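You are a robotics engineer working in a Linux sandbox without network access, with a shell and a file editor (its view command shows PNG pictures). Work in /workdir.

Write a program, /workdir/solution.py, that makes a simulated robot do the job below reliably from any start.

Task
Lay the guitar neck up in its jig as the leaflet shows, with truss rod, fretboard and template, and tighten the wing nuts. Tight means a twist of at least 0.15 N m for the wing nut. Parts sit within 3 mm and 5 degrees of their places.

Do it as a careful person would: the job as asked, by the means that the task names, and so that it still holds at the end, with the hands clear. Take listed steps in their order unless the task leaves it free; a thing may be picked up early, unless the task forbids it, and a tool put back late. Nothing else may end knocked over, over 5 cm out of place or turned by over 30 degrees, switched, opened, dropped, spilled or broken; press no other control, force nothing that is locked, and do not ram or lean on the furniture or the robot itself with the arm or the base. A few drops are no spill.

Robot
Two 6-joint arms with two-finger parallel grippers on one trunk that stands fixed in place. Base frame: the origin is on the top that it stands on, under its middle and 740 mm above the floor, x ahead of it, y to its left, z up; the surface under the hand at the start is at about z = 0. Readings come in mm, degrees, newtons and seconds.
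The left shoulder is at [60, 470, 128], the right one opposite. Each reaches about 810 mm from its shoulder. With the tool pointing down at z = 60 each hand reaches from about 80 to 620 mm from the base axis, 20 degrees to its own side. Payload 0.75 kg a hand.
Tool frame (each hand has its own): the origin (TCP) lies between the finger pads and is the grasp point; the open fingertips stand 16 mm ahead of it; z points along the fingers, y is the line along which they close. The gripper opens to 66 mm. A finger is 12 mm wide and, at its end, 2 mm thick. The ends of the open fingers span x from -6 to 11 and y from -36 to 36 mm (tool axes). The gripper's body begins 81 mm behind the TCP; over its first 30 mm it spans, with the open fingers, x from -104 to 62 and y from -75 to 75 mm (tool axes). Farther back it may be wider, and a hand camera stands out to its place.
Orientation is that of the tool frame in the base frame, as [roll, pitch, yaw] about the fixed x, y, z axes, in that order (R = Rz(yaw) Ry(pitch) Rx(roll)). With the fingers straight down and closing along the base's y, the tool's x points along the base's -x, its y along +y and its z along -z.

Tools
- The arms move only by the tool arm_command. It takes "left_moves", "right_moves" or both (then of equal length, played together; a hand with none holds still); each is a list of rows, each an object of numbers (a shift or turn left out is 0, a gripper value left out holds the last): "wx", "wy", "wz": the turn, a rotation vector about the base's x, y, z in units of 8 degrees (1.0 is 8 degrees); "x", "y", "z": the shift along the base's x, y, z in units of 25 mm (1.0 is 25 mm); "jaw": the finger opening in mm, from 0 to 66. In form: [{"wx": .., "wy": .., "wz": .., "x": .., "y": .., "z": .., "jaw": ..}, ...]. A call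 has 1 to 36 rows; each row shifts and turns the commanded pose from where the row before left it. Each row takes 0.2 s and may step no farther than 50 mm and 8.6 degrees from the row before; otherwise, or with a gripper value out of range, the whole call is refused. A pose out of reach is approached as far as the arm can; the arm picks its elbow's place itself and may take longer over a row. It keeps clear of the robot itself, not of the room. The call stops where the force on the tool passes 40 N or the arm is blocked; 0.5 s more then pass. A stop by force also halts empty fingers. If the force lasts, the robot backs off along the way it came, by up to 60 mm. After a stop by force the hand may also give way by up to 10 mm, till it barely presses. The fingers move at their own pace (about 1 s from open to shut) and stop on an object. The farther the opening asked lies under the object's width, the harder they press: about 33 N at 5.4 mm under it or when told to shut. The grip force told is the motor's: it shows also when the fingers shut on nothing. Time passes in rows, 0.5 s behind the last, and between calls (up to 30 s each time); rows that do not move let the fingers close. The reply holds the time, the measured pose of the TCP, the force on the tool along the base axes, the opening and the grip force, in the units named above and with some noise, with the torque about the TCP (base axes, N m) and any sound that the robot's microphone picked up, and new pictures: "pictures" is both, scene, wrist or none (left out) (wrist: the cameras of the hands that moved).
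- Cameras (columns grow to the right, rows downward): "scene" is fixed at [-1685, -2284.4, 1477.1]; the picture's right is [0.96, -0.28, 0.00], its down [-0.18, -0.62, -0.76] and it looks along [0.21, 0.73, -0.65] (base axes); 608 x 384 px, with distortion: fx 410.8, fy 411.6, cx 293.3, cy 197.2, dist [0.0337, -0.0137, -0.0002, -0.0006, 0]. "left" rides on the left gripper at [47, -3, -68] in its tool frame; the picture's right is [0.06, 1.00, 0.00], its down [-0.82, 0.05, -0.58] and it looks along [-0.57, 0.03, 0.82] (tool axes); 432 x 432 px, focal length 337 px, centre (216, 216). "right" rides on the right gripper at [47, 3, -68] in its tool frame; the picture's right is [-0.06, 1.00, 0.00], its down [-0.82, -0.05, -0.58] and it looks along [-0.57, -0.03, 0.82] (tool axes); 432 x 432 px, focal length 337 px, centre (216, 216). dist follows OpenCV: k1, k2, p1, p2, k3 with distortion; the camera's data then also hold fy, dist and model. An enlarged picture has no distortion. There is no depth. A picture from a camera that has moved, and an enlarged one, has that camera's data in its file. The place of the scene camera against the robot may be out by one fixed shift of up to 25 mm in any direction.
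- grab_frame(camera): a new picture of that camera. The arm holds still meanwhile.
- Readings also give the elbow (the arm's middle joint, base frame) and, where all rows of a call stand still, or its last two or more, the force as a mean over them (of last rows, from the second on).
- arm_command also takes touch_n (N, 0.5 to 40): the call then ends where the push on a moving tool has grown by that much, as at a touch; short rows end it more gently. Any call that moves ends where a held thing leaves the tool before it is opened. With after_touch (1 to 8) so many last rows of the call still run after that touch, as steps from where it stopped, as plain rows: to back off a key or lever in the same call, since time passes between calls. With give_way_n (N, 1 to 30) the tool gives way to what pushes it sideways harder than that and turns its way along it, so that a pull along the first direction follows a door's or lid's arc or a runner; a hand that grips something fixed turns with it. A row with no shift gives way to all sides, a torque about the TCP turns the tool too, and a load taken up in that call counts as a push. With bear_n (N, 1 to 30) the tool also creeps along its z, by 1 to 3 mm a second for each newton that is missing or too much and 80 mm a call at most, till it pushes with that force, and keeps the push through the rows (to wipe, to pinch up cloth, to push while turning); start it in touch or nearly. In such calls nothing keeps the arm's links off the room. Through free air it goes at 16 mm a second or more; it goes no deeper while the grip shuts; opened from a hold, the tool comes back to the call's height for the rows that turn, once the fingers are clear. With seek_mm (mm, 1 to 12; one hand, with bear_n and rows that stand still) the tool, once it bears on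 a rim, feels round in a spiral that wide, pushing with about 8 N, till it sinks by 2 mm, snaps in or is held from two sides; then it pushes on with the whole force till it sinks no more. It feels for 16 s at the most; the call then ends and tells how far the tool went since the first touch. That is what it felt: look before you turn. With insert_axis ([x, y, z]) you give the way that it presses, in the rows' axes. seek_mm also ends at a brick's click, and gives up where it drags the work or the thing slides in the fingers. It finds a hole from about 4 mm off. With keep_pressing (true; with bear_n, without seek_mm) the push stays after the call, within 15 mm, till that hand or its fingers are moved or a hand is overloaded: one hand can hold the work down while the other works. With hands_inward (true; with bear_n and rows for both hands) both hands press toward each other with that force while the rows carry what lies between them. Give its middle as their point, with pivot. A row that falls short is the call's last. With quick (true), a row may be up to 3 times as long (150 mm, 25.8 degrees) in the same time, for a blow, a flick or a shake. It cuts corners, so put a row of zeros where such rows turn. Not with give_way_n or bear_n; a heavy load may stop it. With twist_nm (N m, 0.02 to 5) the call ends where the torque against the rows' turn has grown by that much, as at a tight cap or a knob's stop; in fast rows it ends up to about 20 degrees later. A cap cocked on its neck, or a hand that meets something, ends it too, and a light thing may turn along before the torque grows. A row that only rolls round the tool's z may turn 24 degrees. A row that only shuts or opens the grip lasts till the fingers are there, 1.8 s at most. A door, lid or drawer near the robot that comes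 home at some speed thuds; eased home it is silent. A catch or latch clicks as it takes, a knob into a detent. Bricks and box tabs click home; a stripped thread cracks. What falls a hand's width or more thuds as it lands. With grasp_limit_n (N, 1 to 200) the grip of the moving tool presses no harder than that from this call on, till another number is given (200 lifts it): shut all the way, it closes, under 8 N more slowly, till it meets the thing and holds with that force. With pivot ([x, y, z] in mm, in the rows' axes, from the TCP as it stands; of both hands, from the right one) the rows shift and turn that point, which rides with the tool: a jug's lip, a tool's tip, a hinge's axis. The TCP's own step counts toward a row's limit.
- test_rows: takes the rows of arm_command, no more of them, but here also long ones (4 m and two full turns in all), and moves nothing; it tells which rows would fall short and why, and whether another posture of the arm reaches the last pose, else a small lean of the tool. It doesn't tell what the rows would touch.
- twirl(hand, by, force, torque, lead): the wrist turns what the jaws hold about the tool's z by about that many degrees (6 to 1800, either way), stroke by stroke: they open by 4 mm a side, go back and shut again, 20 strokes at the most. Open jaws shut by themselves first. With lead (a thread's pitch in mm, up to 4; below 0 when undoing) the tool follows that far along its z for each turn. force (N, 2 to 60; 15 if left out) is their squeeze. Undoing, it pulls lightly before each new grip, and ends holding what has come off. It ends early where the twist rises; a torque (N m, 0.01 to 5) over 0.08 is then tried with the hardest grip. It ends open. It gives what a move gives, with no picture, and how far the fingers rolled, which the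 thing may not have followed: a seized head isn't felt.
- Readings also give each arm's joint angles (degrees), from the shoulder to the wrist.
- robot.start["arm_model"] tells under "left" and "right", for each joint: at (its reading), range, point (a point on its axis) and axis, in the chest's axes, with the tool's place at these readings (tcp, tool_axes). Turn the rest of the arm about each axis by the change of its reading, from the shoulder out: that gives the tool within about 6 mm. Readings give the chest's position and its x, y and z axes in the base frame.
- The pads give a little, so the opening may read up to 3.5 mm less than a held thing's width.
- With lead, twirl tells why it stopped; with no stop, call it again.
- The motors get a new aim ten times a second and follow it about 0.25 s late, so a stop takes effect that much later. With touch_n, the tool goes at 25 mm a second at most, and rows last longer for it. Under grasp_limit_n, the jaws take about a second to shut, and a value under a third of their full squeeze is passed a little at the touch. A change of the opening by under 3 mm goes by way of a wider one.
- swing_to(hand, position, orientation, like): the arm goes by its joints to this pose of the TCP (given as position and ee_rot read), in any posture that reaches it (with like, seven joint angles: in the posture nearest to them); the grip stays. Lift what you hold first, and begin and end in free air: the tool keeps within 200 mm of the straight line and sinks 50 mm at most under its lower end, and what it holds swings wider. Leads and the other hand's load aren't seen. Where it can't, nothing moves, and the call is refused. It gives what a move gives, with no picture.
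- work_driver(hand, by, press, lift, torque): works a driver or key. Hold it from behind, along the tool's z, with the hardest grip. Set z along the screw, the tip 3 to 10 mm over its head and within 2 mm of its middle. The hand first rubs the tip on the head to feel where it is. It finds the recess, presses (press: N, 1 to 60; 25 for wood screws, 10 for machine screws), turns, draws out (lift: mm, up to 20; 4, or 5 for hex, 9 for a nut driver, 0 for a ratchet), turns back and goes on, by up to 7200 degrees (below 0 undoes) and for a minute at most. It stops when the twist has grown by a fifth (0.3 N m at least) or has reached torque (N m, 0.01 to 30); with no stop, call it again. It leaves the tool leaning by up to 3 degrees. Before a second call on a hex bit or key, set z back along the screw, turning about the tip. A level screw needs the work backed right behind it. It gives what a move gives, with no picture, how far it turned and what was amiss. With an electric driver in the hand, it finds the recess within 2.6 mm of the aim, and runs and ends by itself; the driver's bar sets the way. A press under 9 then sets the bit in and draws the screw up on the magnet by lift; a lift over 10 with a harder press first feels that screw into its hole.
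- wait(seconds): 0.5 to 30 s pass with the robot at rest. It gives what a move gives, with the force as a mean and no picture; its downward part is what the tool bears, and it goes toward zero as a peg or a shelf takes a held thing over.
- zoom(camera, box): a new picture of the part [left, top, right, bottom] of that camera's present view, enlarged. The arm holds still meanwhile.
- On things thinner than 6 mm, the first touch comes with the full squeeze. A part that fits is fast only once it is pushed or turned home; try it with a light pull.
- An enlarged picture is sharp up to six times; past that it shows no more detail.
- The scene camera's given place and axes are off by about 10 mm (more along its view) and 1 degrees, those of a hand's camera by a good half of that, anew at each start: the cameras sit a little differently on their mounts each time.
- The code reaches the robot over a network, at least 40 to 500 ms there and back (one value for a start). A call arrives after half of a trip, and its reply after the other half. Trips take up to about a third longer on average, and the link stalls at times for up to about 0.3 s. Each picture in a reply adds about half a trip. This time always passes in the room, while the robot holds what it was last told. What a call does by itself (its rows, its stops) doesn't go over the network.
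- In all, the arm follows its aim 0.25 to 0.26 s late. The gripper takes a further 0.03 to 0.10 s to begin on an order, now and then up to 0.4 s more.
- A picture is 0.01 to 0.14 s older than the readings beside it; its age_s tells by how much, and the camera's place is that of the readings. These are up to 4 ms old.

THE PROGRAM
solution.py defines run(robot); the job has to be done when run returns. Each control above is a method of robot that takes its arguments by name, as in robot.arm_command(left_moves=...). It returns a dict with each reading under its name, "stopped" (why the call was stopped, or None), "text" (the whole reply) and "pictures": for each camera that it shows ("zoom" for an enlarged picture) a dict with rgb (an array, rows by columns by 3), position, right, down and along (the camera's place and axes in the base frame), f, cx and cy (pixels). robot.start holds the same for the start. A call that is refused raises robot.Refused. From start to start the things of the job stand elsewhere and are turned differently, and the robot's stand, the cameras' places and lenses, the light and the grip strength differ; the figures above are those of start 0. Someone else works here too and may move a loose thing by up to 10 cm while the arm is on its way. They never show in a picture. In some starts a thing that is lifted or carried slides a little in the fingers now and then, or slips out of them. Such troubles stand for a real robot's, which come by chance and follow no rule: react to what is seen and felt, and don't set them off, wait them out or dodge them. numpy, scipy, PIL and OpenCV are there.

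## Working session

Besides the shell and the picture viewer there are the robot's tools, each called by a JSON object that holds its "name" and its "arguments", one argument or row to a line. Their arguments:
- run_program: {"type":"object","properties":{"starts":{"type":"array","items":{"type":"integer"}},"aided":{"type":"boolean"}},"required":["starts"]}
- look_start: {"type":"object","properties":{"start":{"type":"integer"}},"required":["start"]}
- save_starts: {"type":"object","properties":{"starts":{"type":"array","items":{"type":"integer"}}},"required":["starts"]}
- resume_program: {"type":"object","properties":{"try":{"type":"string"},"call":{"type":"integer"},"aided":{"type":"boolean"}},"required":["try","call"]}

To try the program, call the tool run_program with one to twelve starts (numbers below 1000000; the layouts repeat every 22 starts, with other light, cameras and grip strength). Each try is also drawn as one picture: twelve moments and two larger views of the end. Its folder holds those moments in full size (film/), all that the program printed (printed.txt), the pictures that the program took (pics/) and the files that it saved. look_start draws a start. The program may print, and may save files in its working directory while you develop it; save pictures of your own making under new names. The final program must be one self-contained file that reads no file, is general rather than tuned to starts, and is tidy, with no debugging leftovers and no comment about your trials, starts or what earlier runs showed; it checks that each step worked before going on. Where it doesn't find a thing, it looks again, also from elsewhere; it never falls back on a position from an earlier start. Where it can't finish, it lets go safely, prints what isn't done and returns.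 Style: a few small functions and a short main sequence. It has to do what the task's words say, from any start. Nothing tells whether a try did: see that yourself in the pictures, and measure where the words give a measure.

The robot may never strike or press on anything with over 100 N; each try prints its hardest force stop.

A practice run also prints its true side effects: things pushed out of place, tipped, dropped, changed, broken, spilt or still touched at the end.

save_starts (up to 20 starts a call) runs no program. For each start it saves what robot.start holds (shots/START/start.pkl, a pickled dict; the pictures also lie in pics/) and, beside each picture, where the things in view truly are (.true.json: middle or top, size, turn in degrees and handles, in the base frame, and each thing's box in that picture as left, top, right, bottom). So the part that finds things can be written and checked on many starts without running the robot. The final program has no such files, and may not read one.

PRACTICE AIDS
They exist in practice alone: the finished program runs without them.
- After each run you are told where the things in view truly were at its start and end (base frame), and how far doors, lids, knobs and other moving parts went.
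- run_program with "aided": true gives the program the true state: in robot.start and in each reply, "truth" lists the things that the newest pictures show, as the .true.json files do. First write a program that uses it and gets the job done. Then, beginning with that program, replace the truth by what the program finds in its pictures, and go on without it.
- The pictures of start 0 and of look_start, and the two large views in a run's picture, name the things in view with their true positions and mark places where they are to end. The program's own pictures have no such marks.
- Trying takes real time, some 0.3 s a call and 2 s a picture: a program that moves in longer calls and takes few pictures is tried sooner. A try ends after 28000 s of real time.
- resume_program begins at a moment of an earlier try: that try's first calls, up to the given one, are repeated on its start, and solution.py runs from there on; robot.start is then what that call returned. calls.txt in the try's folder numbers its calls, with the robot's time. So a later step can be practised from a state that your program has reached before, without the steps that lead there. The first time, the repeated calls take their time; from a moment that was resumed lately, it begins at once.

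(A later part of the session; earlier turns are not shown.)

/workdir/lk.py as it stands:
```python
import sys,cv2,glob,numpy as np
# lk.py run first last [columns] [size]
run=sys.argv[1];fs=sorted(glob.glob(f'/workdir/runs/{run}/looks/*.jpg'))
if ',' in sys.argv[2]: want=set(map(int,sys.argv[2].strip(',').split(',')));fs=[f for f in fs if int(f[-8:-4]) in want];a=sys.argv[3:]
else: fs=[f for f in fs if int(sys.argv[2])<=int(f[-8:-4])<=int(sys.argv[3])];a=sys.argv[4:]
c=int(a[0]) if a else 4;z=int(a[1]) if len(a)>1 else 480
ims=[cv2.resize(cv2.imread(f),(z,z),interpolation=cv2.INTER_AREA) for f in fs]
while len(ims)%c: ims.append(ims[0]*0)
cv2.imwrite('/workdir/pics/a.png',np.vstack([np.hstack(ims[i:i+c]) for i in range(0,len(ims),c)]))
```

```bash
cd /workdir; sed -n 212,275p runs/013_start12/printed.txt | cut -c1-230; python3 lk.py 013_start12 220,222,232,234,241,243,252,254, 4 480
```

```text
[217 421s] plan template (496.4,-359.4,12.0 yaw -90.80 tilt 0.01) ('right', '(0.0,1.5,17.3 yaw -176.00 tilt 0.00)', '(361.6,-269.4,34.1 yaw -90.74 tilt 0.13)')
[220 426s] look right jig:0.28 neck:0.15 board:0.92 template:1.00 bar 1:0.89
[220 426s]     TRUE template [502.0, -356.0, 15.0] yaw -90.0 tilt 0 z [12.0, 18.0] est (496.1,-358.4,12.1 yaw -90.82 tilt 0.00)
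[222 429s] look right jig:0.73 neck:0.21 template:0.94 bar 1:0.86
[222 429s]     TRUE template [502.0, -356.0, 15.0] yaw -90.0 tilt 0 z [12.0, 18.0] est (496.3,-358.4,12.1 yaw -90.90 tilt 0.02)
[225 435s] settle right [ 0.8  -0.34 -0.63  0.02 -0.05 -0.03] lag [-0.37  0.45 -0.01  0.06  0.12 -0.47]
[226 436s] lower 10.4 tool [ 496.46 -357.84   29.75] give [-0.81  0.57  0.25 -0.01  0.02  0.01] F [0.8, 0.1, 1.8] M [-0.05, 0.06, 0.1] w 66.1
[227 438s] jaw 0 tool [ 496.36 -357.63   28.77] give [-0.91  0.78 -0.75 -0.02  0.12  0.11] F [-3.2, -1.5, 2.3] M [0.06, -0.08, 0.01] w 51.9
[228 440s] lift 45.0 tool [ 497.5  -357.49   73.64] give [ -5.46   1.02 -15.62  -0.48   1.92   0.1 ] F [1.5, 0.1, -3.5] M [0.02, 0.0, -0.06] w 51.9
[228 440s] TAKE template True
[232 444s] look right jig:0.75 neck:1.00 board:1.00 template:0.78 pin 1:0.66 template in hand moved [-0.26  0.06 -1.01  0.42  0.15  0.26]
[232 444s]     TRUE template [367.0, -268.0, 74.0] yaw -90.0 tilt 1 z [70.0, 78.0] est (362.4,-269.1,71.6 yaw -91.11 tilt 1.03)
[233 448s] settle right [-0.24  0.34 -0.56  0.22  0.12  0.24] lag [-0.31  0.4  -0.08 -0.24  0.25 -0.02]
[234 448s] look right jig:0.89 neck:0.96 board:1.00 template:0.78 pin 1:1.00 template in hand moved [ 0.05  0.01 -0.07  0.03 -0.    0.01]
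[234 448s]     TRUE template [367.0, -267.0, 52.0] yaw -90.0 tilt 0 z [49.0, 56.0] est (362.4,-269.3,49.5 yaw -91.11 tilt 0.30)
[237 454s] settle right [ 0.11 -0.06  0.66 -0.03 -0.02  0.19] lag [-0.32  0.31  0.06 -0.25  0.12 -0.23]
[238 456s] lower 7.3 tool [ 363.88 -267.74   60.29] give [ 0.17  0.13  4.32  0.25 -0.27 -0.28] F [-0.5, -1.8, 15.5] M [-0.12, 0.13, -0.03] w 51.9
[239 464s] felt tool [ 365.19 -265.71   60.47] give [ 1.36  2.33  4.64  0.7  -0.94  0.24] F [-1.0, -1.2, 8.4] M [0.09, -0.08, 0.18] w 51.8
[239 464s] INSERT template False [-2.32  1.72  9.74  0.97  0.64  0.04]
[240 466s] lift 25.0 tool [ 366.98 -263.91   86.28] give [ -4.92  -0.24 -12.87  -0.89   1.72   0.09] F [-0.4, 0.0, -4.0] M [-0.02, -0.04, -0.04] w 51.8
[241 466s] look right jig:0.89 neck:1.00 board:1.00 template:0.76 pin 1:0.77 nut 3:0.40 template in hand moved [-0.23  0.   -0.12  0.04  0.46  0.01]
[241 466s]     TRUE template [370.0, -262.0, 73.0] yaw -90.0 tilt 1 z [69.0, 77.0] est (365.4,-263.7,70.4 yaw -90.70 tilt 1.21)
[242 469s] settle right [-0.73 -0.38 -0.12  0.02  0.13  0.18] lag [-0.3   0.36 -0.06 -0.37  0.08  0.04]
[243 469s] look right jig:0.89 neck:1.00 board:1.00 template:0.62 pin 1:1.00 template in hand moved [-0.02  0.   -0.04  0.    0.03  0.01]
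[243 469s]     TRUE template [368.0, -266.0, 52.0] yaw -90.0 tilt 0 z [48.0, 55.0] est (362.9,-267.6,48.8 yaw -90.99 tilt 0.16)
[248 478s] settle right [ 0.55 -0.6  -0.4   0.08  0.02  0.08] lag [-0.29  0.23  0.2  -0.2   0.04 -0.15]
[249 480s] lower 8.4 tool [ 363.77 -266.26   60.5 ] give [ 0.25  1.12  5.21  0.17 -0.1  -0.04] F [-1.9, -1.6, 13.8] M [-0.08, 0.16, 0.0] w 51.8
[250 488s] felt tool [ 364.85 -265.08   60.41] give [ 1.24  2.52  5.33  0.55 -0.97  0.58] F [-2.1, -2.5, 11.2] M [0.13, -0.03, 0.23] w 51.5
[250 488s] INSERT template False [-2.63  1.39  9.87  1.03  0.44  0.43]
[251 490s] lift 25.0 tool [ 366.72 -263.1    87.28] give [ -4.86  -0.03 -11.78  -0.88   1.73   0.1 ] F [0.5, 1.0, -2.5] M [0.0, 0.01, -0.03] w 51.5
[252 490s] look right jig:0.88 neck:1.00 board:0.90 template:0.70 pin 1:1.00 nut 3:0.78 template in hand moved [-0.14  0.   -0.15  0.05  0.14  0.02]
[252 490s]     TRUE template [370.0, -261.0, 74.0] yaw -89.0 tilt 1 z [70.0, 78.0] est (365.6,-262.9,71.2 yaw -90.26 tilt 1.39)
[253 493s] settle right [-0.19  0.09 -0.11  0.16 -0.11 -0.19] lag [-0.29  0.33  0.02 -0.29  0.29 -0.29]
[254 493s] look right jig:0.90 neck:1.00 board:1.00 template:0.82 pin 1:0.80 template in hand moved [ 0.02  0.01 -0.05  0.03  0.01  0.01]
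[254 493s]     TRUE template [367.0, -265.0, 52.0] yaw -90.0 tilt 0 z [48.0, 55.0] est (362.5,-267.4,49.1 yaw -90.66 tilt 0.17)
[255 496s] settle right [-0.24  0.03 -0.08  0.02  0.22  0.06] lag [-0.25  0.25  0.11 -0.46  0.11 -0.1 ]
[256 498s] lower 8.1 tool [ 364.72 -266.56   60.2 ] give [ 0.42  0.5   4.88  0.21 -0.18 -0.2 ] F [-1.2, -1.7, 14.1] M [-0.08, 0.15, 0.01] w 51.5
[257 505s] felt tool [ 365.74 -264.86   60.01] give [ 1.32  2.3   4.8   0.76 -0.74  0.51] F [-1.9, -2.4, 9.9] M [0.11, -0.12, 0.11] w 51.5
[257 505s] INSERT template False [-2.29  2.01  9.63  1.02  0.7   0.35]
[258 507s] lift 25.0 tool [ 367.21 -263.65   85.  ] give [ -5.29  -0.8  -13.7   -0.98   1.83   0.02] F [0.2, 0.8, -3.5] M [-0.02, -0.06, -0.06] w 51.5
[259 507s] look right jig:0.87 neck:1.00 board:0.91 template:0.75 pin 1:0.82 nut 3:0.33 template in hand moved [-0.19  0.02 -0.16  0.    0.38  0.04]
[259 507s]     TRUE template [371.0, -261.0, 72.0] yaw -89.0 tilt 1 z [68.0, 76.0] est (365.9,-262.8,69.2 yaw -90.43 tilt 1.17)
[260 510s] settle right [-0.4  -0.05  0.39 -0.09  0.03  0.03] lag [-0.32  0.29  0.12 -0.39 -0.02 -0.18]
[261 510s] look right jig:0.92 neck:1.00 board:1.00 template:0.82 pin 1:1.00 template in hand moved [ 0.03 -0.   -0.03  0.01  0.01  0.  ]
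[261 510s]     TRUE template [367.0, -265.0, 51.0] yaw -90.0 tilt 0 z [48.0, 54.0] est (362.5,-266.5,48.4 yaw -90.79 tilt 0.14)
[264 517s] settle right [ 0.2   0.36  1.    0.07 -0.17  0.04] lag [-0.36  0.39 -0.   -0.21  0.21 -0.33]
[265 518s] lower 7.0 tool [ 363.8  -267.04   59.87] give [ 0.03 -0.1   4.31  0.07 -0.01 -0.02] F [-1.2, -1.8, 14.1] M [-0.11, 0.14, 0.04] w 51.5
[266 526s] felt tool [ 364.49 -265.17   59.78] give [ 0.61  2.    4.43  0.45 -0.88  0.6 ] F [-2.5, -2.6, 11.4] M [0.15, -0.1, 0.14] w 51.4
[266 526s] INSERT template False [-1.66  0.85  9.68  0.84  0.35  0.48]
Traceback (most recent call last):
  File "solution.py", line 1484, in run
    if s > 1: fit_in(world, arms, 'template', TEMPLATE_SEAT)
              ~~~~~~^^^^^^^^^^^^^^^^^^^^^^^^^^^^^^^^^^^^^^^^
  File "solution.py", line 1375, in new
    r = old(*a, **k); after(r, *a, **k); return r
  File "solution.py", line 1298, in fit_in
    arm, turned = present(world, arms, part, seat)
                  ~~~~~~~^^^^^^^^^^^^^^^^^^^^^^^^^
  File "solution.py", line 1290, in present
    raise Trouble(f'{part} does not go in')
<run_path>.Trouble: template does not go in
```

View /workdir/runs/013_start12/film.png

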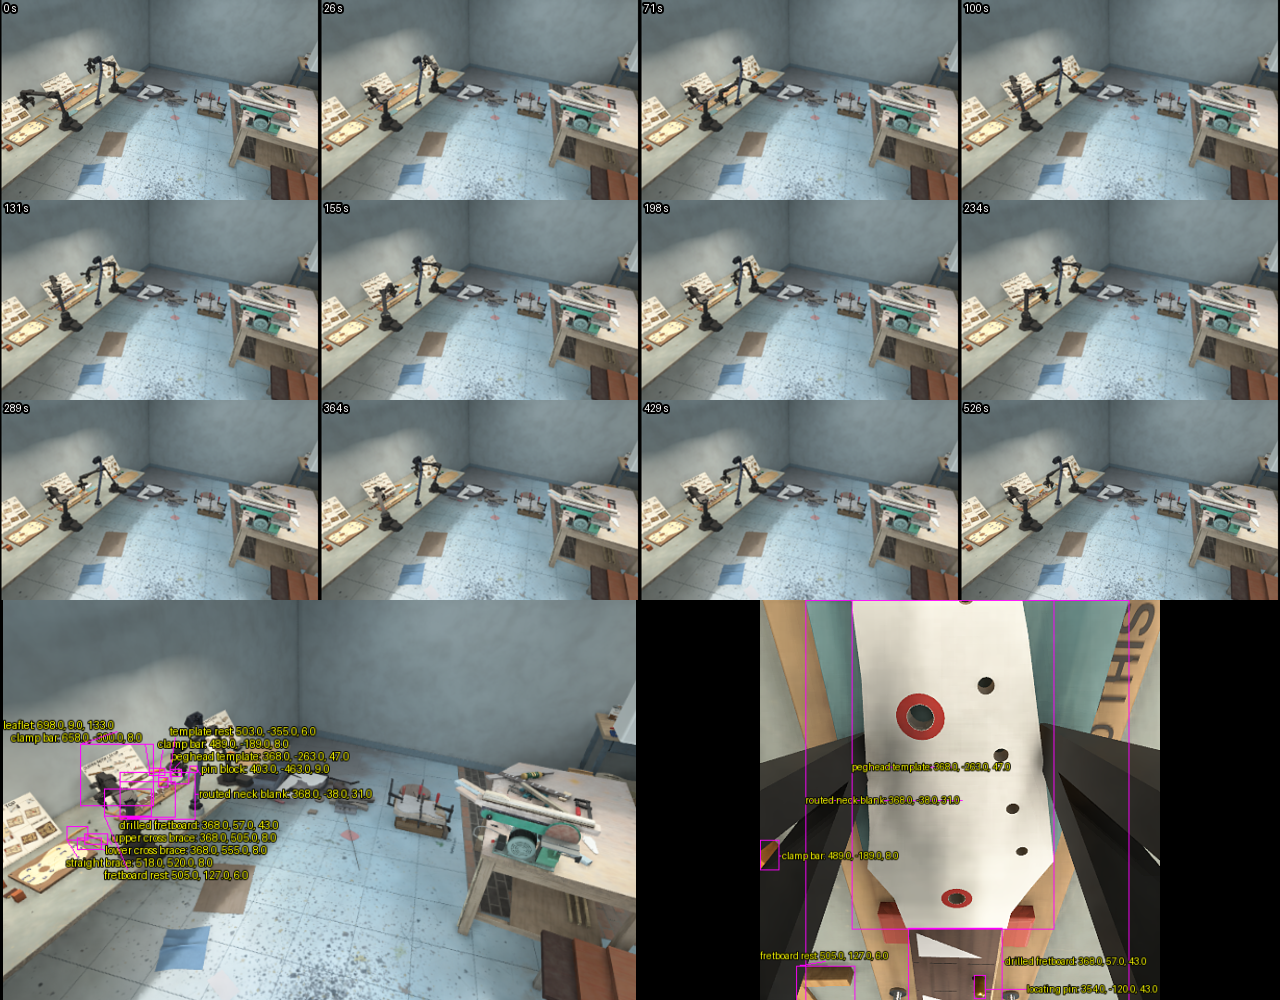

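View /workdir/pics/a.png

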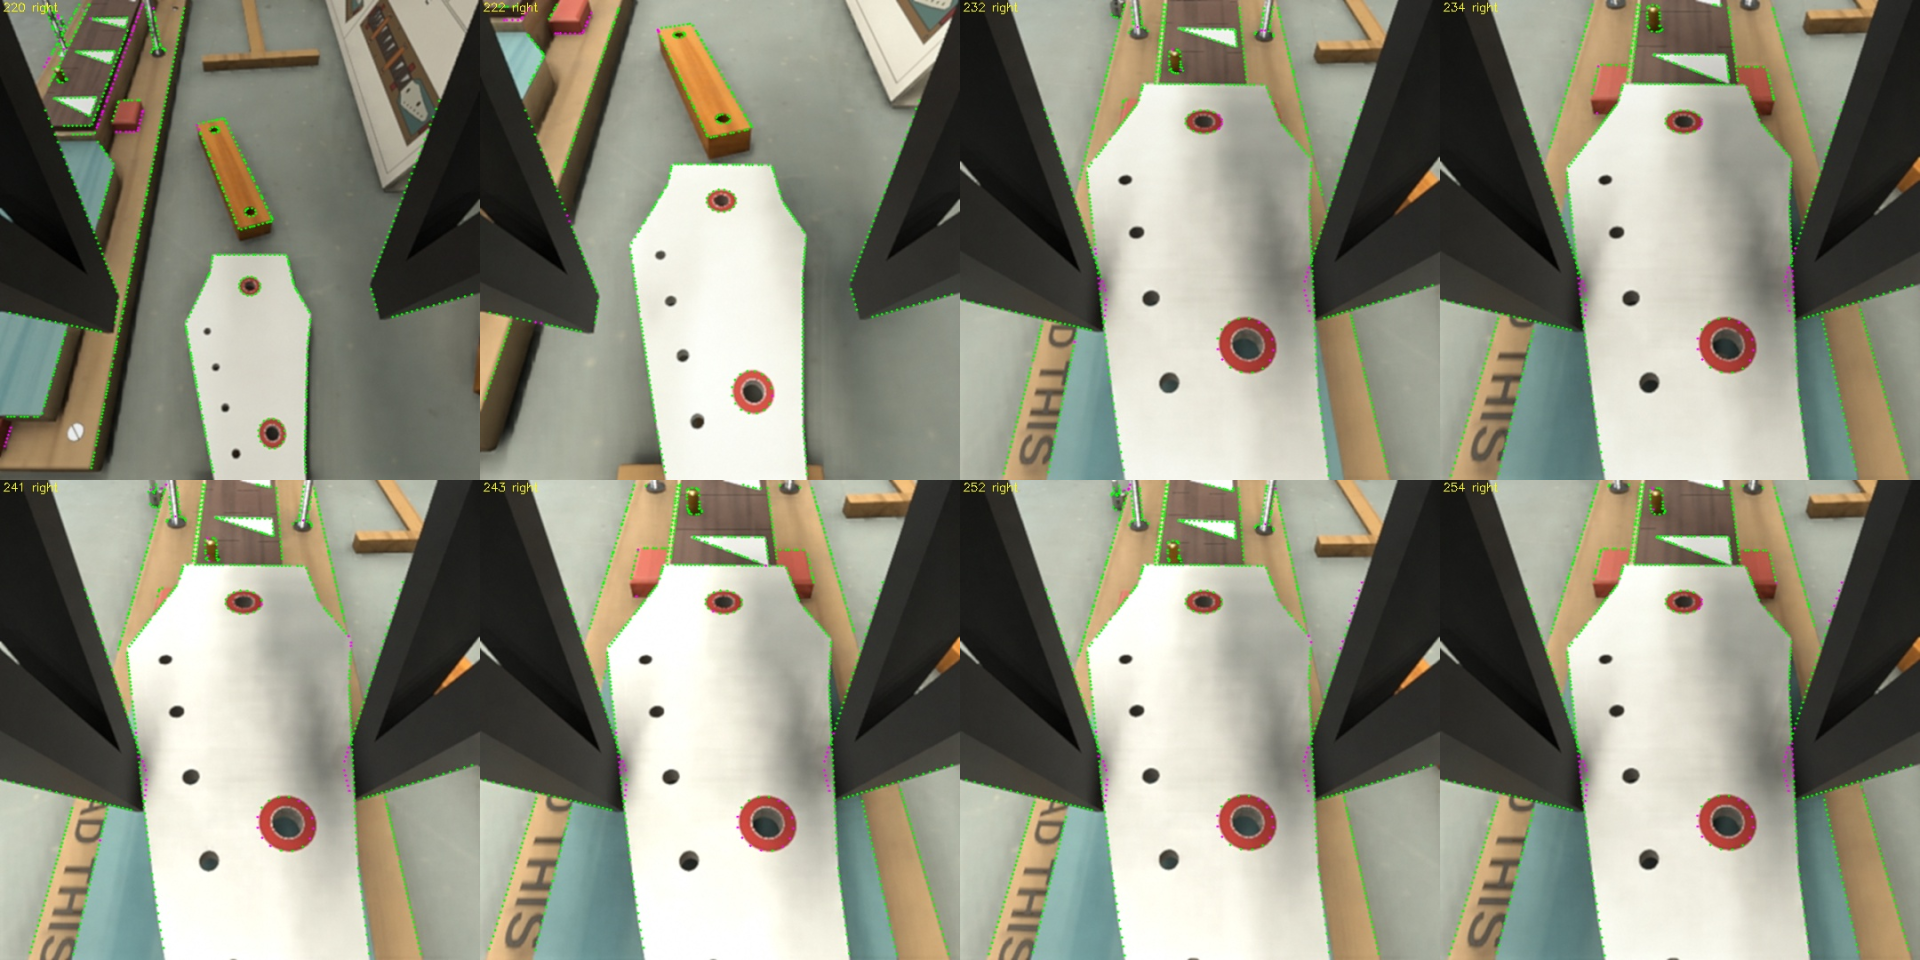

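```bash
cd /workdir; grep -n "template" runs/013_start2/printed.txt | sed -n '/plan template/,$p' | cut -c1-220 | head -30; sed -n '/plan template/,/CHECKPOINT template/p' runs/013_start2/printed.txt | grep -E "lower|felt|settle" | cut -c1-200; ls runs/013_start12/film; grep -h "TRUE neck" runs/013_start12/printed.txt | tail -3;  grep -h "TRUE board" runs/013_start12/printed.txt | tail -3
```

```text
204:[208 378s] plan template (489.2,-346.6,12.0 yaw -87.29 tilt 0.00) ('right', '(0.0,1.5,17.3 yaw -176.00 tilt 0.00)', '(361.9,-269.9,34.1 yaw -90.33 tilt 0.13)')
205:[211 383s] look right jig:0.25 neck:0.14 board:0.88 template:1.00 bar 0:1.00 bar 1:1.00
206:[211 383s]     TRUE template [495.0, -343.0, 15.0] yaw -87.0 tilt 0 z [12.0, 18.0] est (489.0,-346.5,12.0 yaw -87.22 tilt 0.01)
207:[213 386s] look right jig:0.69 neck:0.22 board:1.00 template:0.93 bar 0:0.60 bar 1:1.00
208:[213 386s]     TRUE template [495.0, -343.0, 15.0] yaw -87.0 tilt 0 z [12.0, 18.0] est (488.9,-346.5,12.1 yaw -87.31 tilt 0.02)
213:[218 396s] TAKE template True
214:[222 400s] look right jig:0.77 neck:0.72 board:0.80 template:0.32 pin 1:1.00 template in hand moved [-0.02 -0.    0.02 -0.   -0.    0.  ]
215:[222 400s] relook right template:0.48 template in hand moved [ 0.07  0.15 -1.44  0.4   0.19  0.11]
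216:[222 400s]     TRUE template [368.0, -268.0, 74.0] yaw -90.0 tilt 1 z [70.0, 78.0] est (362.5,-270.6,70.9 yaw -90.59 tilt 0.69)
218:[224 404s] look right jig:0.90 neck:1.00 board:1.00 template:0.35 pin 1:1.00 template in hand moved [ 0.01  0.01 -0.03  0.01 -0.01  0.01]
219:[224 404s] relook right template:0.36 template in hand moved [-0.03  0.01 -0.03  0.05  0.05 -0.01]
220:[224 404s]     TRUE template [368.0, -267.0, 52.0] yaw -90.0 tilt 0 z [49.0, 56.0] est (362.2,-269.6,49.5 yaw -90.46 tilt 0.12)
225:[231 424s] INSERT template True [ 0.7  -0.52  1.19  0.05 -0.29  0.21]
228:[236 430s] look right jig:0.54 neck:0.32 board:0.87 template:1.00 bar 0:1.00 bar 1:0.75
229:[236 430s]     TRUE template [367.0, -267.0, 37.0] yaw -90.0 tilt 0 z [34.0, 40.0] est (362.0,-269.7,33.7 yaw -90.37 tilt 0.28)
230:[236 430s] found at template [ 0.23  0.09 -0.43  0.09  0.2   0.02]
231:[236 430s] SEATED template True [ 0.25 -0.1  -0.04  0.01  0.01 -0.07]
232:[236 430s] CHECKPOINT template cpu 104
264:[263 483s] look right jig:0.50 neck:0.65 board:0.84 template:1.00 bar 0:0.63 bar 1:1.00
268:[266 491s] look left jig:0.52 neck:0.71 board:0.95 template:0.96 bar 0:0.76 bar 1:1.00
[215 390s] settle right [ 0.38  0.75  0.22 -0.3   0.14 -0.2 ] lag [-0.33  0.23  0.31 -0.23 -0.15 -0.49]
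[216 392s] lower 9.6 tool [ 489.81 -346.5    29.68] give [-0.23  0.37 -0.19  0.07  0.05 -0.04] F [0.1, -0.2, 2.6] M [-0.05, 0.06, 0.06] w 65.9
[223 404s] settle right [-0.25 -0.32 -0.73 -0.13 -0.11  0.04] lag [-0.4   0.23  0.14 -0.05  0.05 -0.62]
[228 413s] settle right [-0.07  0.35 -0.67  0.12  0.07  0.13] lag [-0.3   0.2   0.05 -0.1   0.19 -0.19]
[229 415s] lower 8.7 tool [ 363.8  -269.72   59.44] give [ 0.15 -0.17  4.5  -0.06 -0.03 -0.07] F [-0.6, -2.2, 13.6] M [-0.07, 0.11, 0.01] w 51.6
[230 416s] lower 1.8 tool [ 363.7  -269.9    59.13] give [ 0.05 -0.37  6.03 -0.06 -0.03 -0.17] F [-3.0, -3.6, 16.4] M [-0.08, 0.2, -0.02] w 51.6
[231 424s] felt tool [ 363.1  -270.03   51.46] give [-0.52 -0.55 -1.68 -0.26 -0.04  0.23] F [-1.1, -1.6, 2.1] M [-0.04, -0.22, 0.09] w 51.5
00_0s.png
01_26s.png
02_71s.png
03_100s.png
04_131s.png
05_155s.png
06_198s.png
07_234s.png
08_289s.png
09_364s.png
10_429s.png
11_526s.png
[35 94s]     TRUE neck [370.0, -32.0, 63.0] yaw -90.0 tilt 1 z [48.0, 77.0] est (366.7,-36.1,49.0 yaw -90.76 tilt 0.43)
[39 100s]     TRUE neck [368.0, -35.0, 42.0] yaw -90.0 tilt 1 z [27.0, 58.0] est (364.9,-39.2,28.8 yaw -90.55 tilt 0.32)
[54 131s]     TRUE neck [368.0, -37.0, 31.0] yaw -90.0 tilt 0 z [18.0, 44.0] est (365.1,-39.8,17.5 yaw -90.65 tilt 0.18)
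[196 376s]     TRUE board [372.0, 59.0, 83.0] yaw -90.0 tilt 0 z [79.0, 88.0] est (369.6,56.3,80.5 yaw -90.51 tilt 0.34)
[200 382s]     TRUE board [369.0, 56.0, 65.0] yaw -90.0 tilt 0 z [61.0, 69.0] est (367.0,52.8,62.0 yaw -90.78 tilt 0.18)
[217 421s]     TRUE board [368.0, 55.0, 43.0] yaw -90.0 tilt 0 z [40.0, 46.0] est (365.8,52.0,39.8 yaw -90.46 tilt 0.13)
```

```bash
cd /workdir; python3 -c "
import cv2
im=cv2.imread('runs/013_start12/film.png');print(im.shape)
c=im[600:1000,760:1160];cv2.imwrite('pics/b.png',cv2.resize(c,None,fx=3,fy=3,interpolation=cv2.INTER_CUBIC))"; tail -5 runs/013_start12/calls.txt | cut -c1-200; ls runs/013_start12/pics | tail -3; cat dev/lib.py | head -40
```

```text
(1000, 1280, 3)
262 513.3 s arm_command
263 515.0 s arm_command
264 516.7 s arm_command
265 518.4 s arm_command
266 526.4 s arm_command
298_right.png
300_right.json
300_right.png
import glob,pickle,time,json,sys
for _f in sorted(glob.glob('/workdir/src/[a-y]_*.py')): exec(compile(open(_f).read(),_f,'exec'))
np.set_printoptions(precision=2,suppress=True,linewidth=200)
def save(name,im): cv2.imwrite('/workdir/pics/'+name,np.ascontiguousarray(im[...,::-1]))
def tile(ims,c):
    ims=list(ims)
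    while len(ims)%c: ims.append(np.zeros_like(ims[0]))
    return np.vstack([np.hstack(ims[i:i+c]) for i in range(0,len(ims),c)])
def cam_pose(p): return pose(p['position'],Rotation.from_matrix(np.array([p['right'],p['down'],p['along']]).T).as_matrix())
def old(run):
    log=pickle.load(open(f'/workdir/runs/{run}/log.pkl','rb'));ch={h:Chain(log[0][2],h) for h in SIDE};raw=[]
    for i,(n,k,r) in enumerate(log):
        if 'left_position' in r: last=r
        for c,p in (r.get('pictures') or {}).items():
            h=k.get('camera') if c=='zoom' else c
            if h!='scene': raw.append((p,h,last,c=='zoom',i))
    bench={h:bench_colour([p['rgb'] for p,g,_,z,_ in raw if g==h and not z]) for h in SIDE};P=[]
    for p,h,r,z,i in raw:
        q=ch[h].inverse(cam_pose(p)@inv(given_mount(h)),np.array(r[h+'_joint angles'])[JOINTS])[0]
        pic=Picture(p,h,q,r[h+'_width'],bench[h]);pic.rgb=p['rgb'];pic.zoom=z;pic.i=i;P.append(pic)
    return World(ch,{h:ch[h].home.copy() for h in SIDE}),P
def overlay(w,pic,z=1.,text='',parts=None):
    im=cv2.resize(pic.rgb,None,fx=z,fy=z,interpolation=cv2.INTER_CUBIC)
    for n in (parts or w.parts())+[pic.hand]:
        sh=pic.fingers if n in SIDE else SHAPES[kind_of(n)]
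        px,nm,sl,col,dk=visible_edges(pic,sh,w.relative(n,(pic.hand,'camera'))[0],[] if n in SIDE else w.solids(pic,n))
        if not len(px): continue
        m,o,_=find_edges(pic,px,nm,col,dk,3);ok=((m>.15)&(abs(o)<1.5)).any(1)
        for u,g in zip(px,ok): cv2.circle(im,tuple(np.int32(u*z*8-4)),6,(0,255,0) if g else (255,0,255),-1,cv2.LINE_AA,3)
    im=np.ascontiguousarray(im[::-1,::-1]);cv2.putText(im,text,(3,12),0,.42,(255,255,0),1);return im
def truth(s):
    out={}
    for f in glob.glob(f'/workdir/shots/{s}/pics/*.true.json'):
        d=json.load(open(f))
        for t in (d if isinstance(d,list) else d['things']): out[(t['name'],tuple(t['centre']))]=t
    return out
```

View /workdir/pics/b.png

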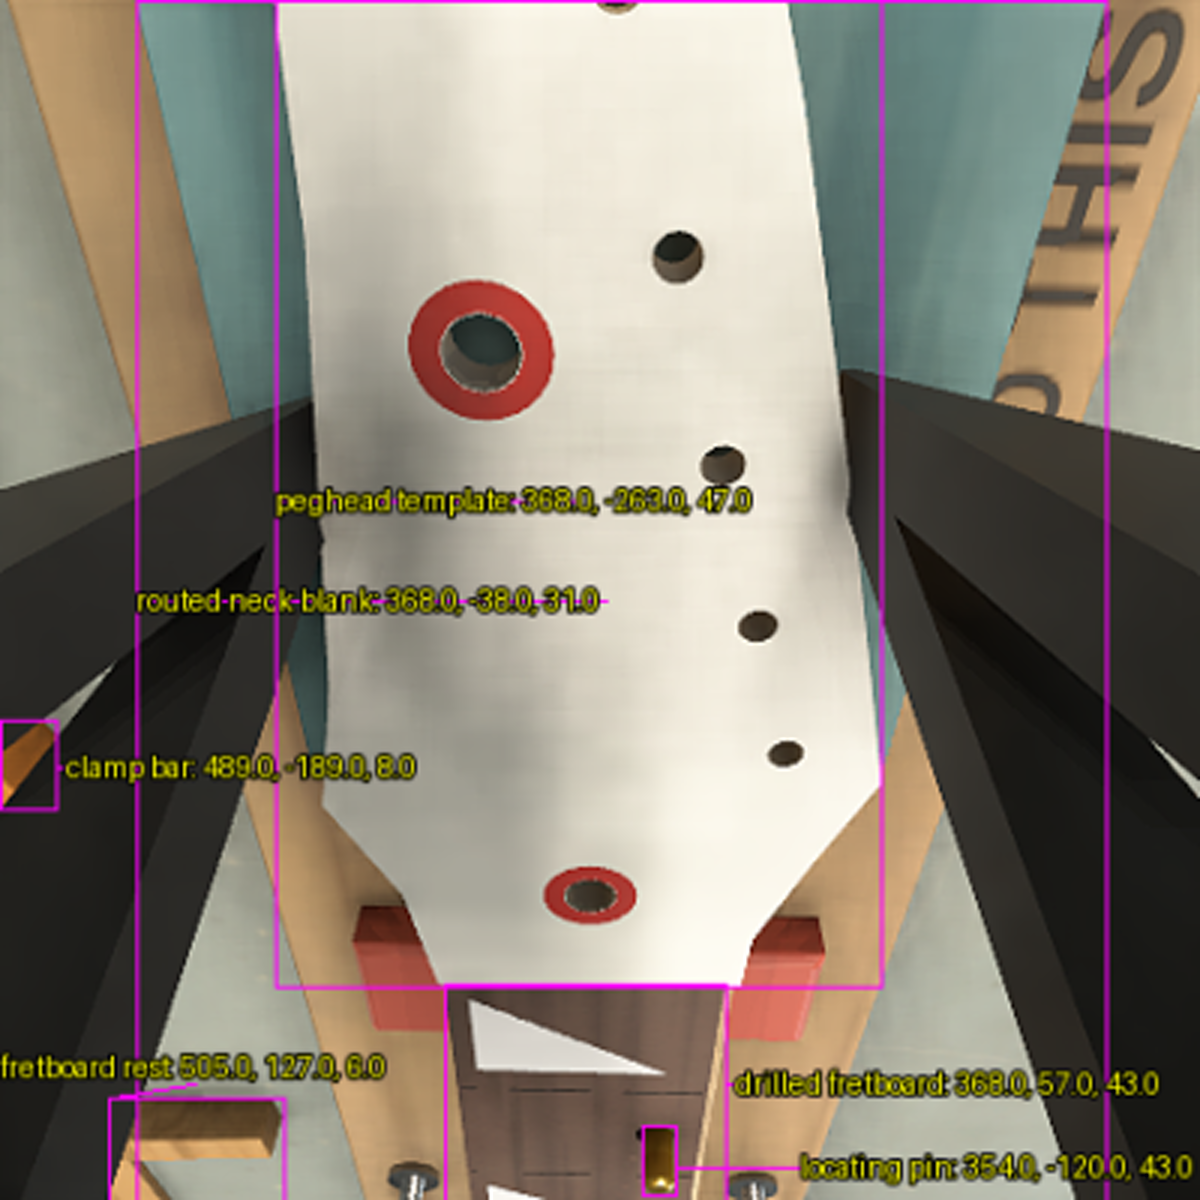

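```bash
cd /workdir; sed -n '/plan nut/,$p' runs/013_start0/printed.txt | cut -c1-215 | head -90; python3 lk.py 013_start0 112 150 5 384
```

```text
[111 202s] plan nut 0 (398.0,607.5,0.0 yaw 104.46 tilt 0.00) ('left', '(0.0,0.0,19.0 yaw 180.00 tilt 0.00)', '(408.8,370.0,72.5 yaw -60.04 tilt 0.05)')
[111 202s] plan nut 1 (105.5,321.0,0.0 yaw 13.93 tilt 0.00) ('left', '(0.0,0.0,19.0 yaw 180.00 tilt 0.00)', '(408.8,370.0,72.5 yaw -60.04 tilt 0.05)')
[111 202s] plan nut 2 (179.0,529.5,0.0 yaw -67.50 tilt 0.00) ('left', '(0.0,1.7,20.1 yaw 180.00 tilt 6.00)', '(408.8,370.0,72.5 yaw -60.04 tilt 0.05)')
[111 202s] plan nut 3 (342.5,553.5,0.0 yaw 34.82 tilt 0.00) ('left', '(0.0,0.0,19.0 yaw 0.00 tilt 0.00)', '(408.8,370.0,72.5 yaw 119.96 tilt 0.05)')
[111 202s] plan nut 3 (342.5,553.5,0.0 yaw 34.82 tilt 0.00) ('left', '(0.0,0.0,19.0 yaw 0.00 tilt 0.00)', '(408.8,370.0,72.5 yaw 119.96 tilt 0.05)')
[113 206s] look left jig:0.35 rod:1.00 nut 0:0.39 nut 3:0.10
[113 206s] relook left nut 3:0.10
[113 206s]     TRUE nut 3 [348.0, 555.0, 9.0] yaw 33.0 tilt 0 z [0.0, 18.0] est (342.5,553.5,0.0 yaw 34.82 tilt 0.00)
[113 206s] TAKE nut 3 False
[115 209s] search 0.91:342,556,42 0.91:396,607,-74 0.64:466,512,-179 0.56:406,518,-179 0.55:468,554,104 0.54:466,468,-5
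[115 209s] locate nut 3 (342.0,556.0,0.0 yaw 41.79 tilt 0.00) 
[115 209s] RECOVERED nut 3
[115 209s] plan nut 3 (342.0,556.0,0.0 yaw 41.79 tilt 0.00) ('left', '(0.0,0.0,19.0 yaw 0.00 tilt 0.00)', '(408.8,370.0,72.5 yaw 119.96 tilt 0.05)')
[117 212s] look left jig:0.86 nut 0:0.46 nut 3:0.11
[117 212s] relook left nut 3:0.12
[117 212s]     TRUE nut 3 [348.0, 555.0, 9.0] yaw 33.0 tilt 0 z [0.0, 18.0] est (342.0,556.0,0.0 yaw 41.79 tilt 0.00)
[117 212s] TAKE nut 3 False
[119 215s] search 0.92:342,556,42 0.88:397,608,104 0.61:468,512,0 0.56:468,470,-5 0.54:468,554,63 0.52:408,520,0
[119 215s] locate nut 3 (341.5,555.5,0.0 yaw 41.79 tilt 0.00) 
[119 215s] RECOVERED nut 3
[119 215s] plan nut 3 (341.5,555.5,0.0 yaw 41.79 tilt 0.00) ('left', '(0.0,0.0,19.0 yaw 0.00 tilt 0.00)', '(408.8,370.0,72.5 yaw 119.96 tilt 0.05)')
[121 218s] look left jig:0.86 nut 0:0.45 nut 3:0.14
[121 218s] relook left nut 3:0.13
[121 218s]     TRUE nut 3 [348.0, 555.0, 9.0] yaw 33.0 tilt 0 z [0.0, 18.0] est (341.5,555.5,0.0 yaw 41.79 tilt 0.00)
[121 218s] TAKE nut 3 False
[123 221s] search 0.93:342,556,42 0.91:396,608,104 0.60:467,512,0 0.55:467,471,-5 0.54:407,520,174 0.53:467,554,63
[123 221s] locate nut 3 (342.5,556.5,0.0 yaw 41.79 tilt 0.00) 
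[123 221s] RECOVERED nut 3
[123 221s] plan nut 3 (342.5,556.5,0.0 yaw 41.79 tilt 0.00) ('left', '(0.0,0.0,19.0 yaw 0.00 tilt 0.00)', '(408.8,370.0,72.5 yaw 119.96 tilt 0.05)')
[125 224s] look left jig:0.86 nut 0:0.35 nut 3:0.40
[125 224s]     TRUE nut 3 [348.0, 555.0, 9.0] yaw 33.0 tilt 0 z [0.0, 18.0] est (342.4,554.9,0.0 yaw 32.60 tilt 0.00)
[127 227s] look left jig:0.85 nut 0:0.63 nut 3:0.36
[127 227s]     TRUE nut 3 [348.0, 555.0, 9.0] yaw 33.0 tilt 0 z [0.0, 18.0] est (342.1,555.1,0.0 yaw 31.87 tilt 0.00)
[131 234s] settle left [-0.57  0.02 -0.4   0.16 -0.16 -0.08] lag [-0.42  0.14  0.07 -0.12  0.06 -0.46]
[132 236s] lower 20.5 tool [343.08 554.31  19.1 ] give [ 0.64 -0.68 -0.12  0.01  0.13  0.04] F [0.1, 0.8, 2.2] M [0.02, 0.09, -0.05] w 33.9
[133 238s] jaw 0 tool [342.78 553.58  18.09] give [ 0.34 -1.37 -1.12 -0.21  0.12  0.24] F [0.6, -0.6, 1.6] M [0.05, 0.02, 0.04] w 13.2
[134 240s] lift 45.0 tool [345.26 553.97  65.05] give [-4.62 -3.88 -9.67 -0.74  1.62  0.04] F [-0.5, -0.7, -3.9] M [0.02, -0.02, 0.04] w 13.2
[134 240s] TAKE nut 3 True
[138 245s] look left jig:0.68 neck:0.15 rod:0.96 board:0.95 bar 0:0.71 nut 3:0.69 nut 3 in hand moved [-0.77 -0.09 -0.85 -0.47 -1.26 -0.84]
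[138 245s]     TRUE nut 3 [414.0, 370.0, 108.0] yaw 121.0 tilt 0 z [99.0, 117.0] est (408.8,371.3,98.8 yaw 120.75 tilt 1.71)
[139 248s] settle left [ 0.91  0.42  0.66 -0.04 -0.26  0.26] lag [-0.33  0.24  0.09 -0.08  0.2  -0.64]
[140 248s] look left jig:1.00 neck:0.07 rod:1.00 board:0.95 bar 0:0.63 nut 3:0.73 nut 3 in hand moved [ 0.17 -0.01 -0.39 -0.12 -0.96  0.14]
[140 248s]     TRUE nut 3 [413.0, 370.0, 88.0] yaw 120.0 tilt 1 z [79.0, 97.0] est (408.0,370.2,79.0 yaw 119.51 tilt 1.27)
[141 248s] look left neck:0.83 board:1.00 bar 0:0.65 nut 3:0.54 nut 3 in hand moved [ 0.   -0.06 -0.15  0.11 -0.34  0.03]
[141 248s]     TRUE nut 3 [413.0, 370.0, 88.0] yaw 120.0 tilt 1 z [78.0, 97.0] est (407.8,370.3,78.8 yaw 119.47 tilt 1.63)
[143 254s] settle left [ 0.12  0.1  -0.45 -0.02 -0.36 -0.33] lag [-0.22  0.32  0.04 -0.13  0.11 -0.31]
[144 255s] lower 8.4 tool [407.85 370.59  86.9 ] give [ 0.02 -0.24 -0.13 -0.04 -0.02  0.21] F [1.0, 0.4, 1.5] M [0.07, 0.03, -0.1] w 13.2
[144 255s] INSERT nut 3 True [ 0.35 -0.23 -3.24 -0.23 -0.04  0.41]
[144 255s] CHECKPOINT nut over stud cpu 80
[145 255s] look left neck:0.17 rod:1.00 board:1.00 bar 0:0.81 nut 3:0.71 nut 3 in hand moved [ 0.05 -0.   -0.12 -0.07 -0.35  0.05]
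[145 255s]     TRUE nut 3 [413.0, 370.0, 78.0] yaw 121.0 tilt 2 z [68.0, 88.0] est (408.8,370.7,69.3 yaw 120.25 tilt 0.55)
[146 257s] lower 3.1 tool [407.94 370.64  85.9 ] give [ 0.03 -0.14  2.01 -0.04 -0.02  0.21] F [-0.6, 1.6, 8.4] M [0.07, 0.11, -0.08] w 13.2
[147 257s] look left neck:0.16 rod:1.00 board:1.00 bar 0:0.48 nut 3:0.52 nut 3 in hand moved [ 0.01 -0.01  0.08  0.03  0.11 -0.02]
[147 257s]     TRUE nut 3 [414.0, 370.0, 77.0] yaw 121.0 tilt 0 z [68.0, 86.0] est (409.1,370.7,68.3 yaw 120.27 tilt 0.37)
[148 261s] roll 100 {} tool [407.69 370.89  85.67] give [ 0.07 -0.    1.7  -0.05 -0.06  1.  ] F [-0.6, -0.1, 6.4] M [0.06, 0.13, 0.14] w 13.5 roll 31.0 aim 30.2
[149 261s] look left jig:0.07 rod:1.00 board:1.00 bar 0:0.22 nut 3:0.20 nut 3 in hand moved [ 0.    0.01  0.    0.01 -0.01  0.01]
[149 261s]     TRUE nut 3 [414.0, 370.0, 77.0] yaw 22.0 tilt 0 z [68.0, 86.0] est (408.6,370.7,68.0 yaw 21.13 tilt 4.49)
[150 266s] roll 110 {} tool [407.5  370.98  84.94] give [ 0.06  0.26  1.3  -0.28 -0.13  1.06] F [-0.5, 1.2, 3.6] M [-0.12, 0.14, 0.12] w 13.4 roll -79.3 aim -79.8
[151 266s] look left jig:0.88 neck:0.26 rod:1.00 board:1.00 bar 0:0.80 nut 3:0.26 nut 3 in hand moved [ 0.02 -0.   -0.03  0.    0.   -0.  ]
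[151 266s]     TRUE nut 3 [414.0, 370.0, 76.0] yaw -88.0 tilt 0 z [67.0, 85.0] est (408.6,371.3,67.2 yaw -89.18 tilt 5.82)
[152 267s] lower -1.1 tool [407.85 371.91  84.95] give [ 0.07  0.26  0.2  -0.18 -0.13  0.86] F [0.1, 0.7, 2.8] M [-0.09, 0.05, 0.14] w 13.4
[153 269s] jaw 44 tool [407.65 371.7   84.75] give [-0.13  0.06 -0.01 -0.18 -0.13  0.86] F [0.1, 0.6, 1.3] M [-0.03, -0.02, 0.04] w 44.4
[154 271s] roll -180 {'quick': True} tool [405.98 371.14  83.49] give [-1.5   0.14 -1.3   0.07  0.34 -0.27] F [-1.5, 1.2, 1.2] M [-0.07, -0.07, -0.04] w 44.4 roll 99.6 aim 100.2
[155 271s] look left jig:0.12 neck:0.61 rod:1.00 board:1.00 bar 0:0.71 nut 3:0.03 nut 3 in hand moved [ 0.    0.   -0.    0.    0.01  0.  ]
[155 271s]     TRUE nut 3 [414.0, 370.0, 76.0] yaw -88.0 tilt 0 z [67.0, 85.0] est (406.9,370.6,65.9 yaw 90.22 tilt 1.32)
[156 273s] jaw 0 tool [407.92 370.71  83.61] give [ 0.19 -0.17 -1.29  0.13 -0.16  0.16] F [3.0, 1.3, 0.5] M [0.02, 0.1, -0.02] w 13.4
[157 276s] roll 180 {'quick': True, 'twist_nm': 0.25} tool [407.7  370.81  83.06] give [ 0.17  0.06 -1.21 -0.08 -0.04  0.96] F [1.6, -0.1, -0.8] M [-0.06, 0.14, 0.05] w 13.4 roll -79.2 aim -79.8
[158 277s] jaw 44 tool [407.2  370.91  82.87] give [-0.32  0.16 -1.41 -0.07  0.06  0.55] F [0.5, 0.3, 1.2] M [-0.02, -0.09, 0.05] w 44.1
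[159 279s] roll -180 {'quick': True} tool [405.2  371.04  82.32] give [-2.3   0.04 -2.01  0.18  0.44 -0.67] F [-2.4, 0.0, 1.2] M [0.04, -0.04, -0.09] w 44.1 roll 99.3 aim 100.2
[160 281s] jaw 0 tool [407.6  370.91  82.66] give [ 0.1  -0.07 -1.59  0.03 -0.15  0.26] F [3.3, 0.5, 0.8] M [0.04, 0.1, -0.09] w 13.5
[161 283s] roll 180 {'quick': True, 'twist_nm': 0.25} tool [407.6  370.89  82.35] give [ 0.08  0.16 -1.41 -0.18 -0.03  1.16] F [0.9, 0.6, -0.4] M [-0.06, 0.15, 0.07] w 13.3 roll -79.1 aim -79.8
[162 284s] jaw 44 tool [407.1  370.81  81.98] give [-0.42  0.06 -1.81 -0.06  0.16  0.74] F [1.1, -0.7, 0.5] M [-0.02, -0.06, 0.07] w 44.3
[163 287s] roll -180 {'quick': True} tool [405.1  370.84  81.32] give [-2.39 -0.16 -2.51  0.17  0.44 -0.57] F [0.9, 0.6, 0.1] M [0.06, 0.07, -0.07] w 44.3 roll 99.5 aim 100.2
[164 288s] jaw 0 tool [407.9  370.81  81.66] give [ 0.4  -0.17 -2.09  0.12 -0.26  0.06] F [4.5, -0.4, 1.2] M [0.02, 0.09, -0.06] w 13.2
[165 290s] roll 180 {'quick': True, 'twist_nm': 0.25} tool [407.8  371.68  81.16] give [ 0.29  0.96 -2.11 -0.08 -0.04  1.16] F [3.1, -0.2, -0.1] M [-0.02, 0.31, 0.07] w 12.5 roll -79.1 aim -79.8
[166 292s] jaw 44 tool [406.9  370.6   81.17] give [-0.61 -0.14 -2.11 -0.07  0.06  0.35] F [0.4, -0.5, 1.7] M [-0.07, -0.06, 0.01] w 44.5
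[167 294s] roll -180 {'quick': True} tool [405.2  370.83  80.41] give [-2.29 -0.16 -2.91  0.17  0.34 -0.47] F [0.3, 0.0, 1.1] M [0.03, 0.07, -0.09] w 44.5 roll 99.6 aim 100.2
[168 296s] jaw 0 tool [407.8  370.9   80.65] give [ 0.31 -0.07 -2.59  0.03 -0.25  0.16] F [2.5, -0.4, 0.4] M [0.02, 0.04, -0.02] w 12.3
[169 298s] roll 180 {'quick': True, 'twist_nm': 0.25} tool [407.8  371.19  80.36] give [ 0.29  0.46 -2.41 -0.08 -0.04  0.96] F [3.9, -0.4, 0.4] M [0.03, 0.19, 0.04] w 12.3 roll -79.3 aim -79.8
[170 299s] jaw 44 tool [407.2  370.7   80.27] give [-0.31 -0.04 -2.51 -0.07  0.06  0.35] F [0.7, 0.4, 1.2] M [-0.06, -0.06, -0.07] w 44.7
[171 302s] roll -180 {'quick': True} tool [405.6  370.73  80.01] give [-1.89 -0.27 -2.81  0.17  0.34 -0.37] F [0.2, 0.3, -0.1] M [-0.05, -0.06, -0.05] w 44.7 roll 99.7 aim 100.2
[172 302s] look left jig:0.21 neck:0.67 rod:1.00 board:1.00 bar 0:0.56 nut 3:0.04 nut 3 in hand moved [ 0.  0. -0.  0.  0.  0.]
[172 302s]     TRUE nut 3 [414.0, 370.0, 74.0] yaw -67.0 tilt 0 z [65.0, 83.0] est (406.6,370.3,62.4 yaw 90.09 tilt 1.26)
[173 304s] jaw 0 tool [407.99 370.68  80.  ] give [ 0.32 -0.17 -2.79  0.13 -0.26 -0.04] F [2.9, -0.2, 0.2] M [0.02, 0.11, -0.04] w 12.1
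[174 307s] roll 180 {'quick': True, 'twist_nm': 0.25} tool [407.81 371.27  79.76] give [ 0.3   0.56 -2.51 -0.18 -0.03  1.36] F [1.5, 0.0, -0.1] M [-0.05, 0.09, 0.11] w 12.1 roll -79.0 aim -79.8
[175 308s] jaw 44 tool [406.71 371.48  79.7 ] give [-0.8   0.76 -2.62 -0.05  0.26  0.44] F [0.0, 0.6, 1.2] M [0.01, -0.05, 0.04] w 44.3
[176 310s] roll -180 {'quick': True} tool [408.64 390.09  78.71] give [ 1.21 19.25 -3.73  1.78  0.34  0.24] F [-1.7, 11.0, 1.5] M [0.05, -0.01, -0.32] w 44.3 roll 98.8 aim 100.2
[177 312s] jaw 0 tool [406.75 390.61  76.95] give [-0.67 19.75 -5.55  1.88  0.76  1.53] F [-1.1, 10.6, -0.4] M [0.09, 0.1, -0.05] w 2.2
[178 313s] NOTE arm_command stopped in row 3 (left hand): the torque grew by the amount asked; the commanded pose is now the measured one stopped in row 3 (left hand): the torque grew by the amount asked; the comman
[178 313s] roll 180 {'quick': True, 'twist_nm': 0.25} tool [416.63 392.38  77.28] give [0. 0. 0. 0. 0. 0.] F [4.6, 0.2, -0.2] M [0.02, 0.19, 0.16] w 2.1 roll 62.6 aim 62.9
```

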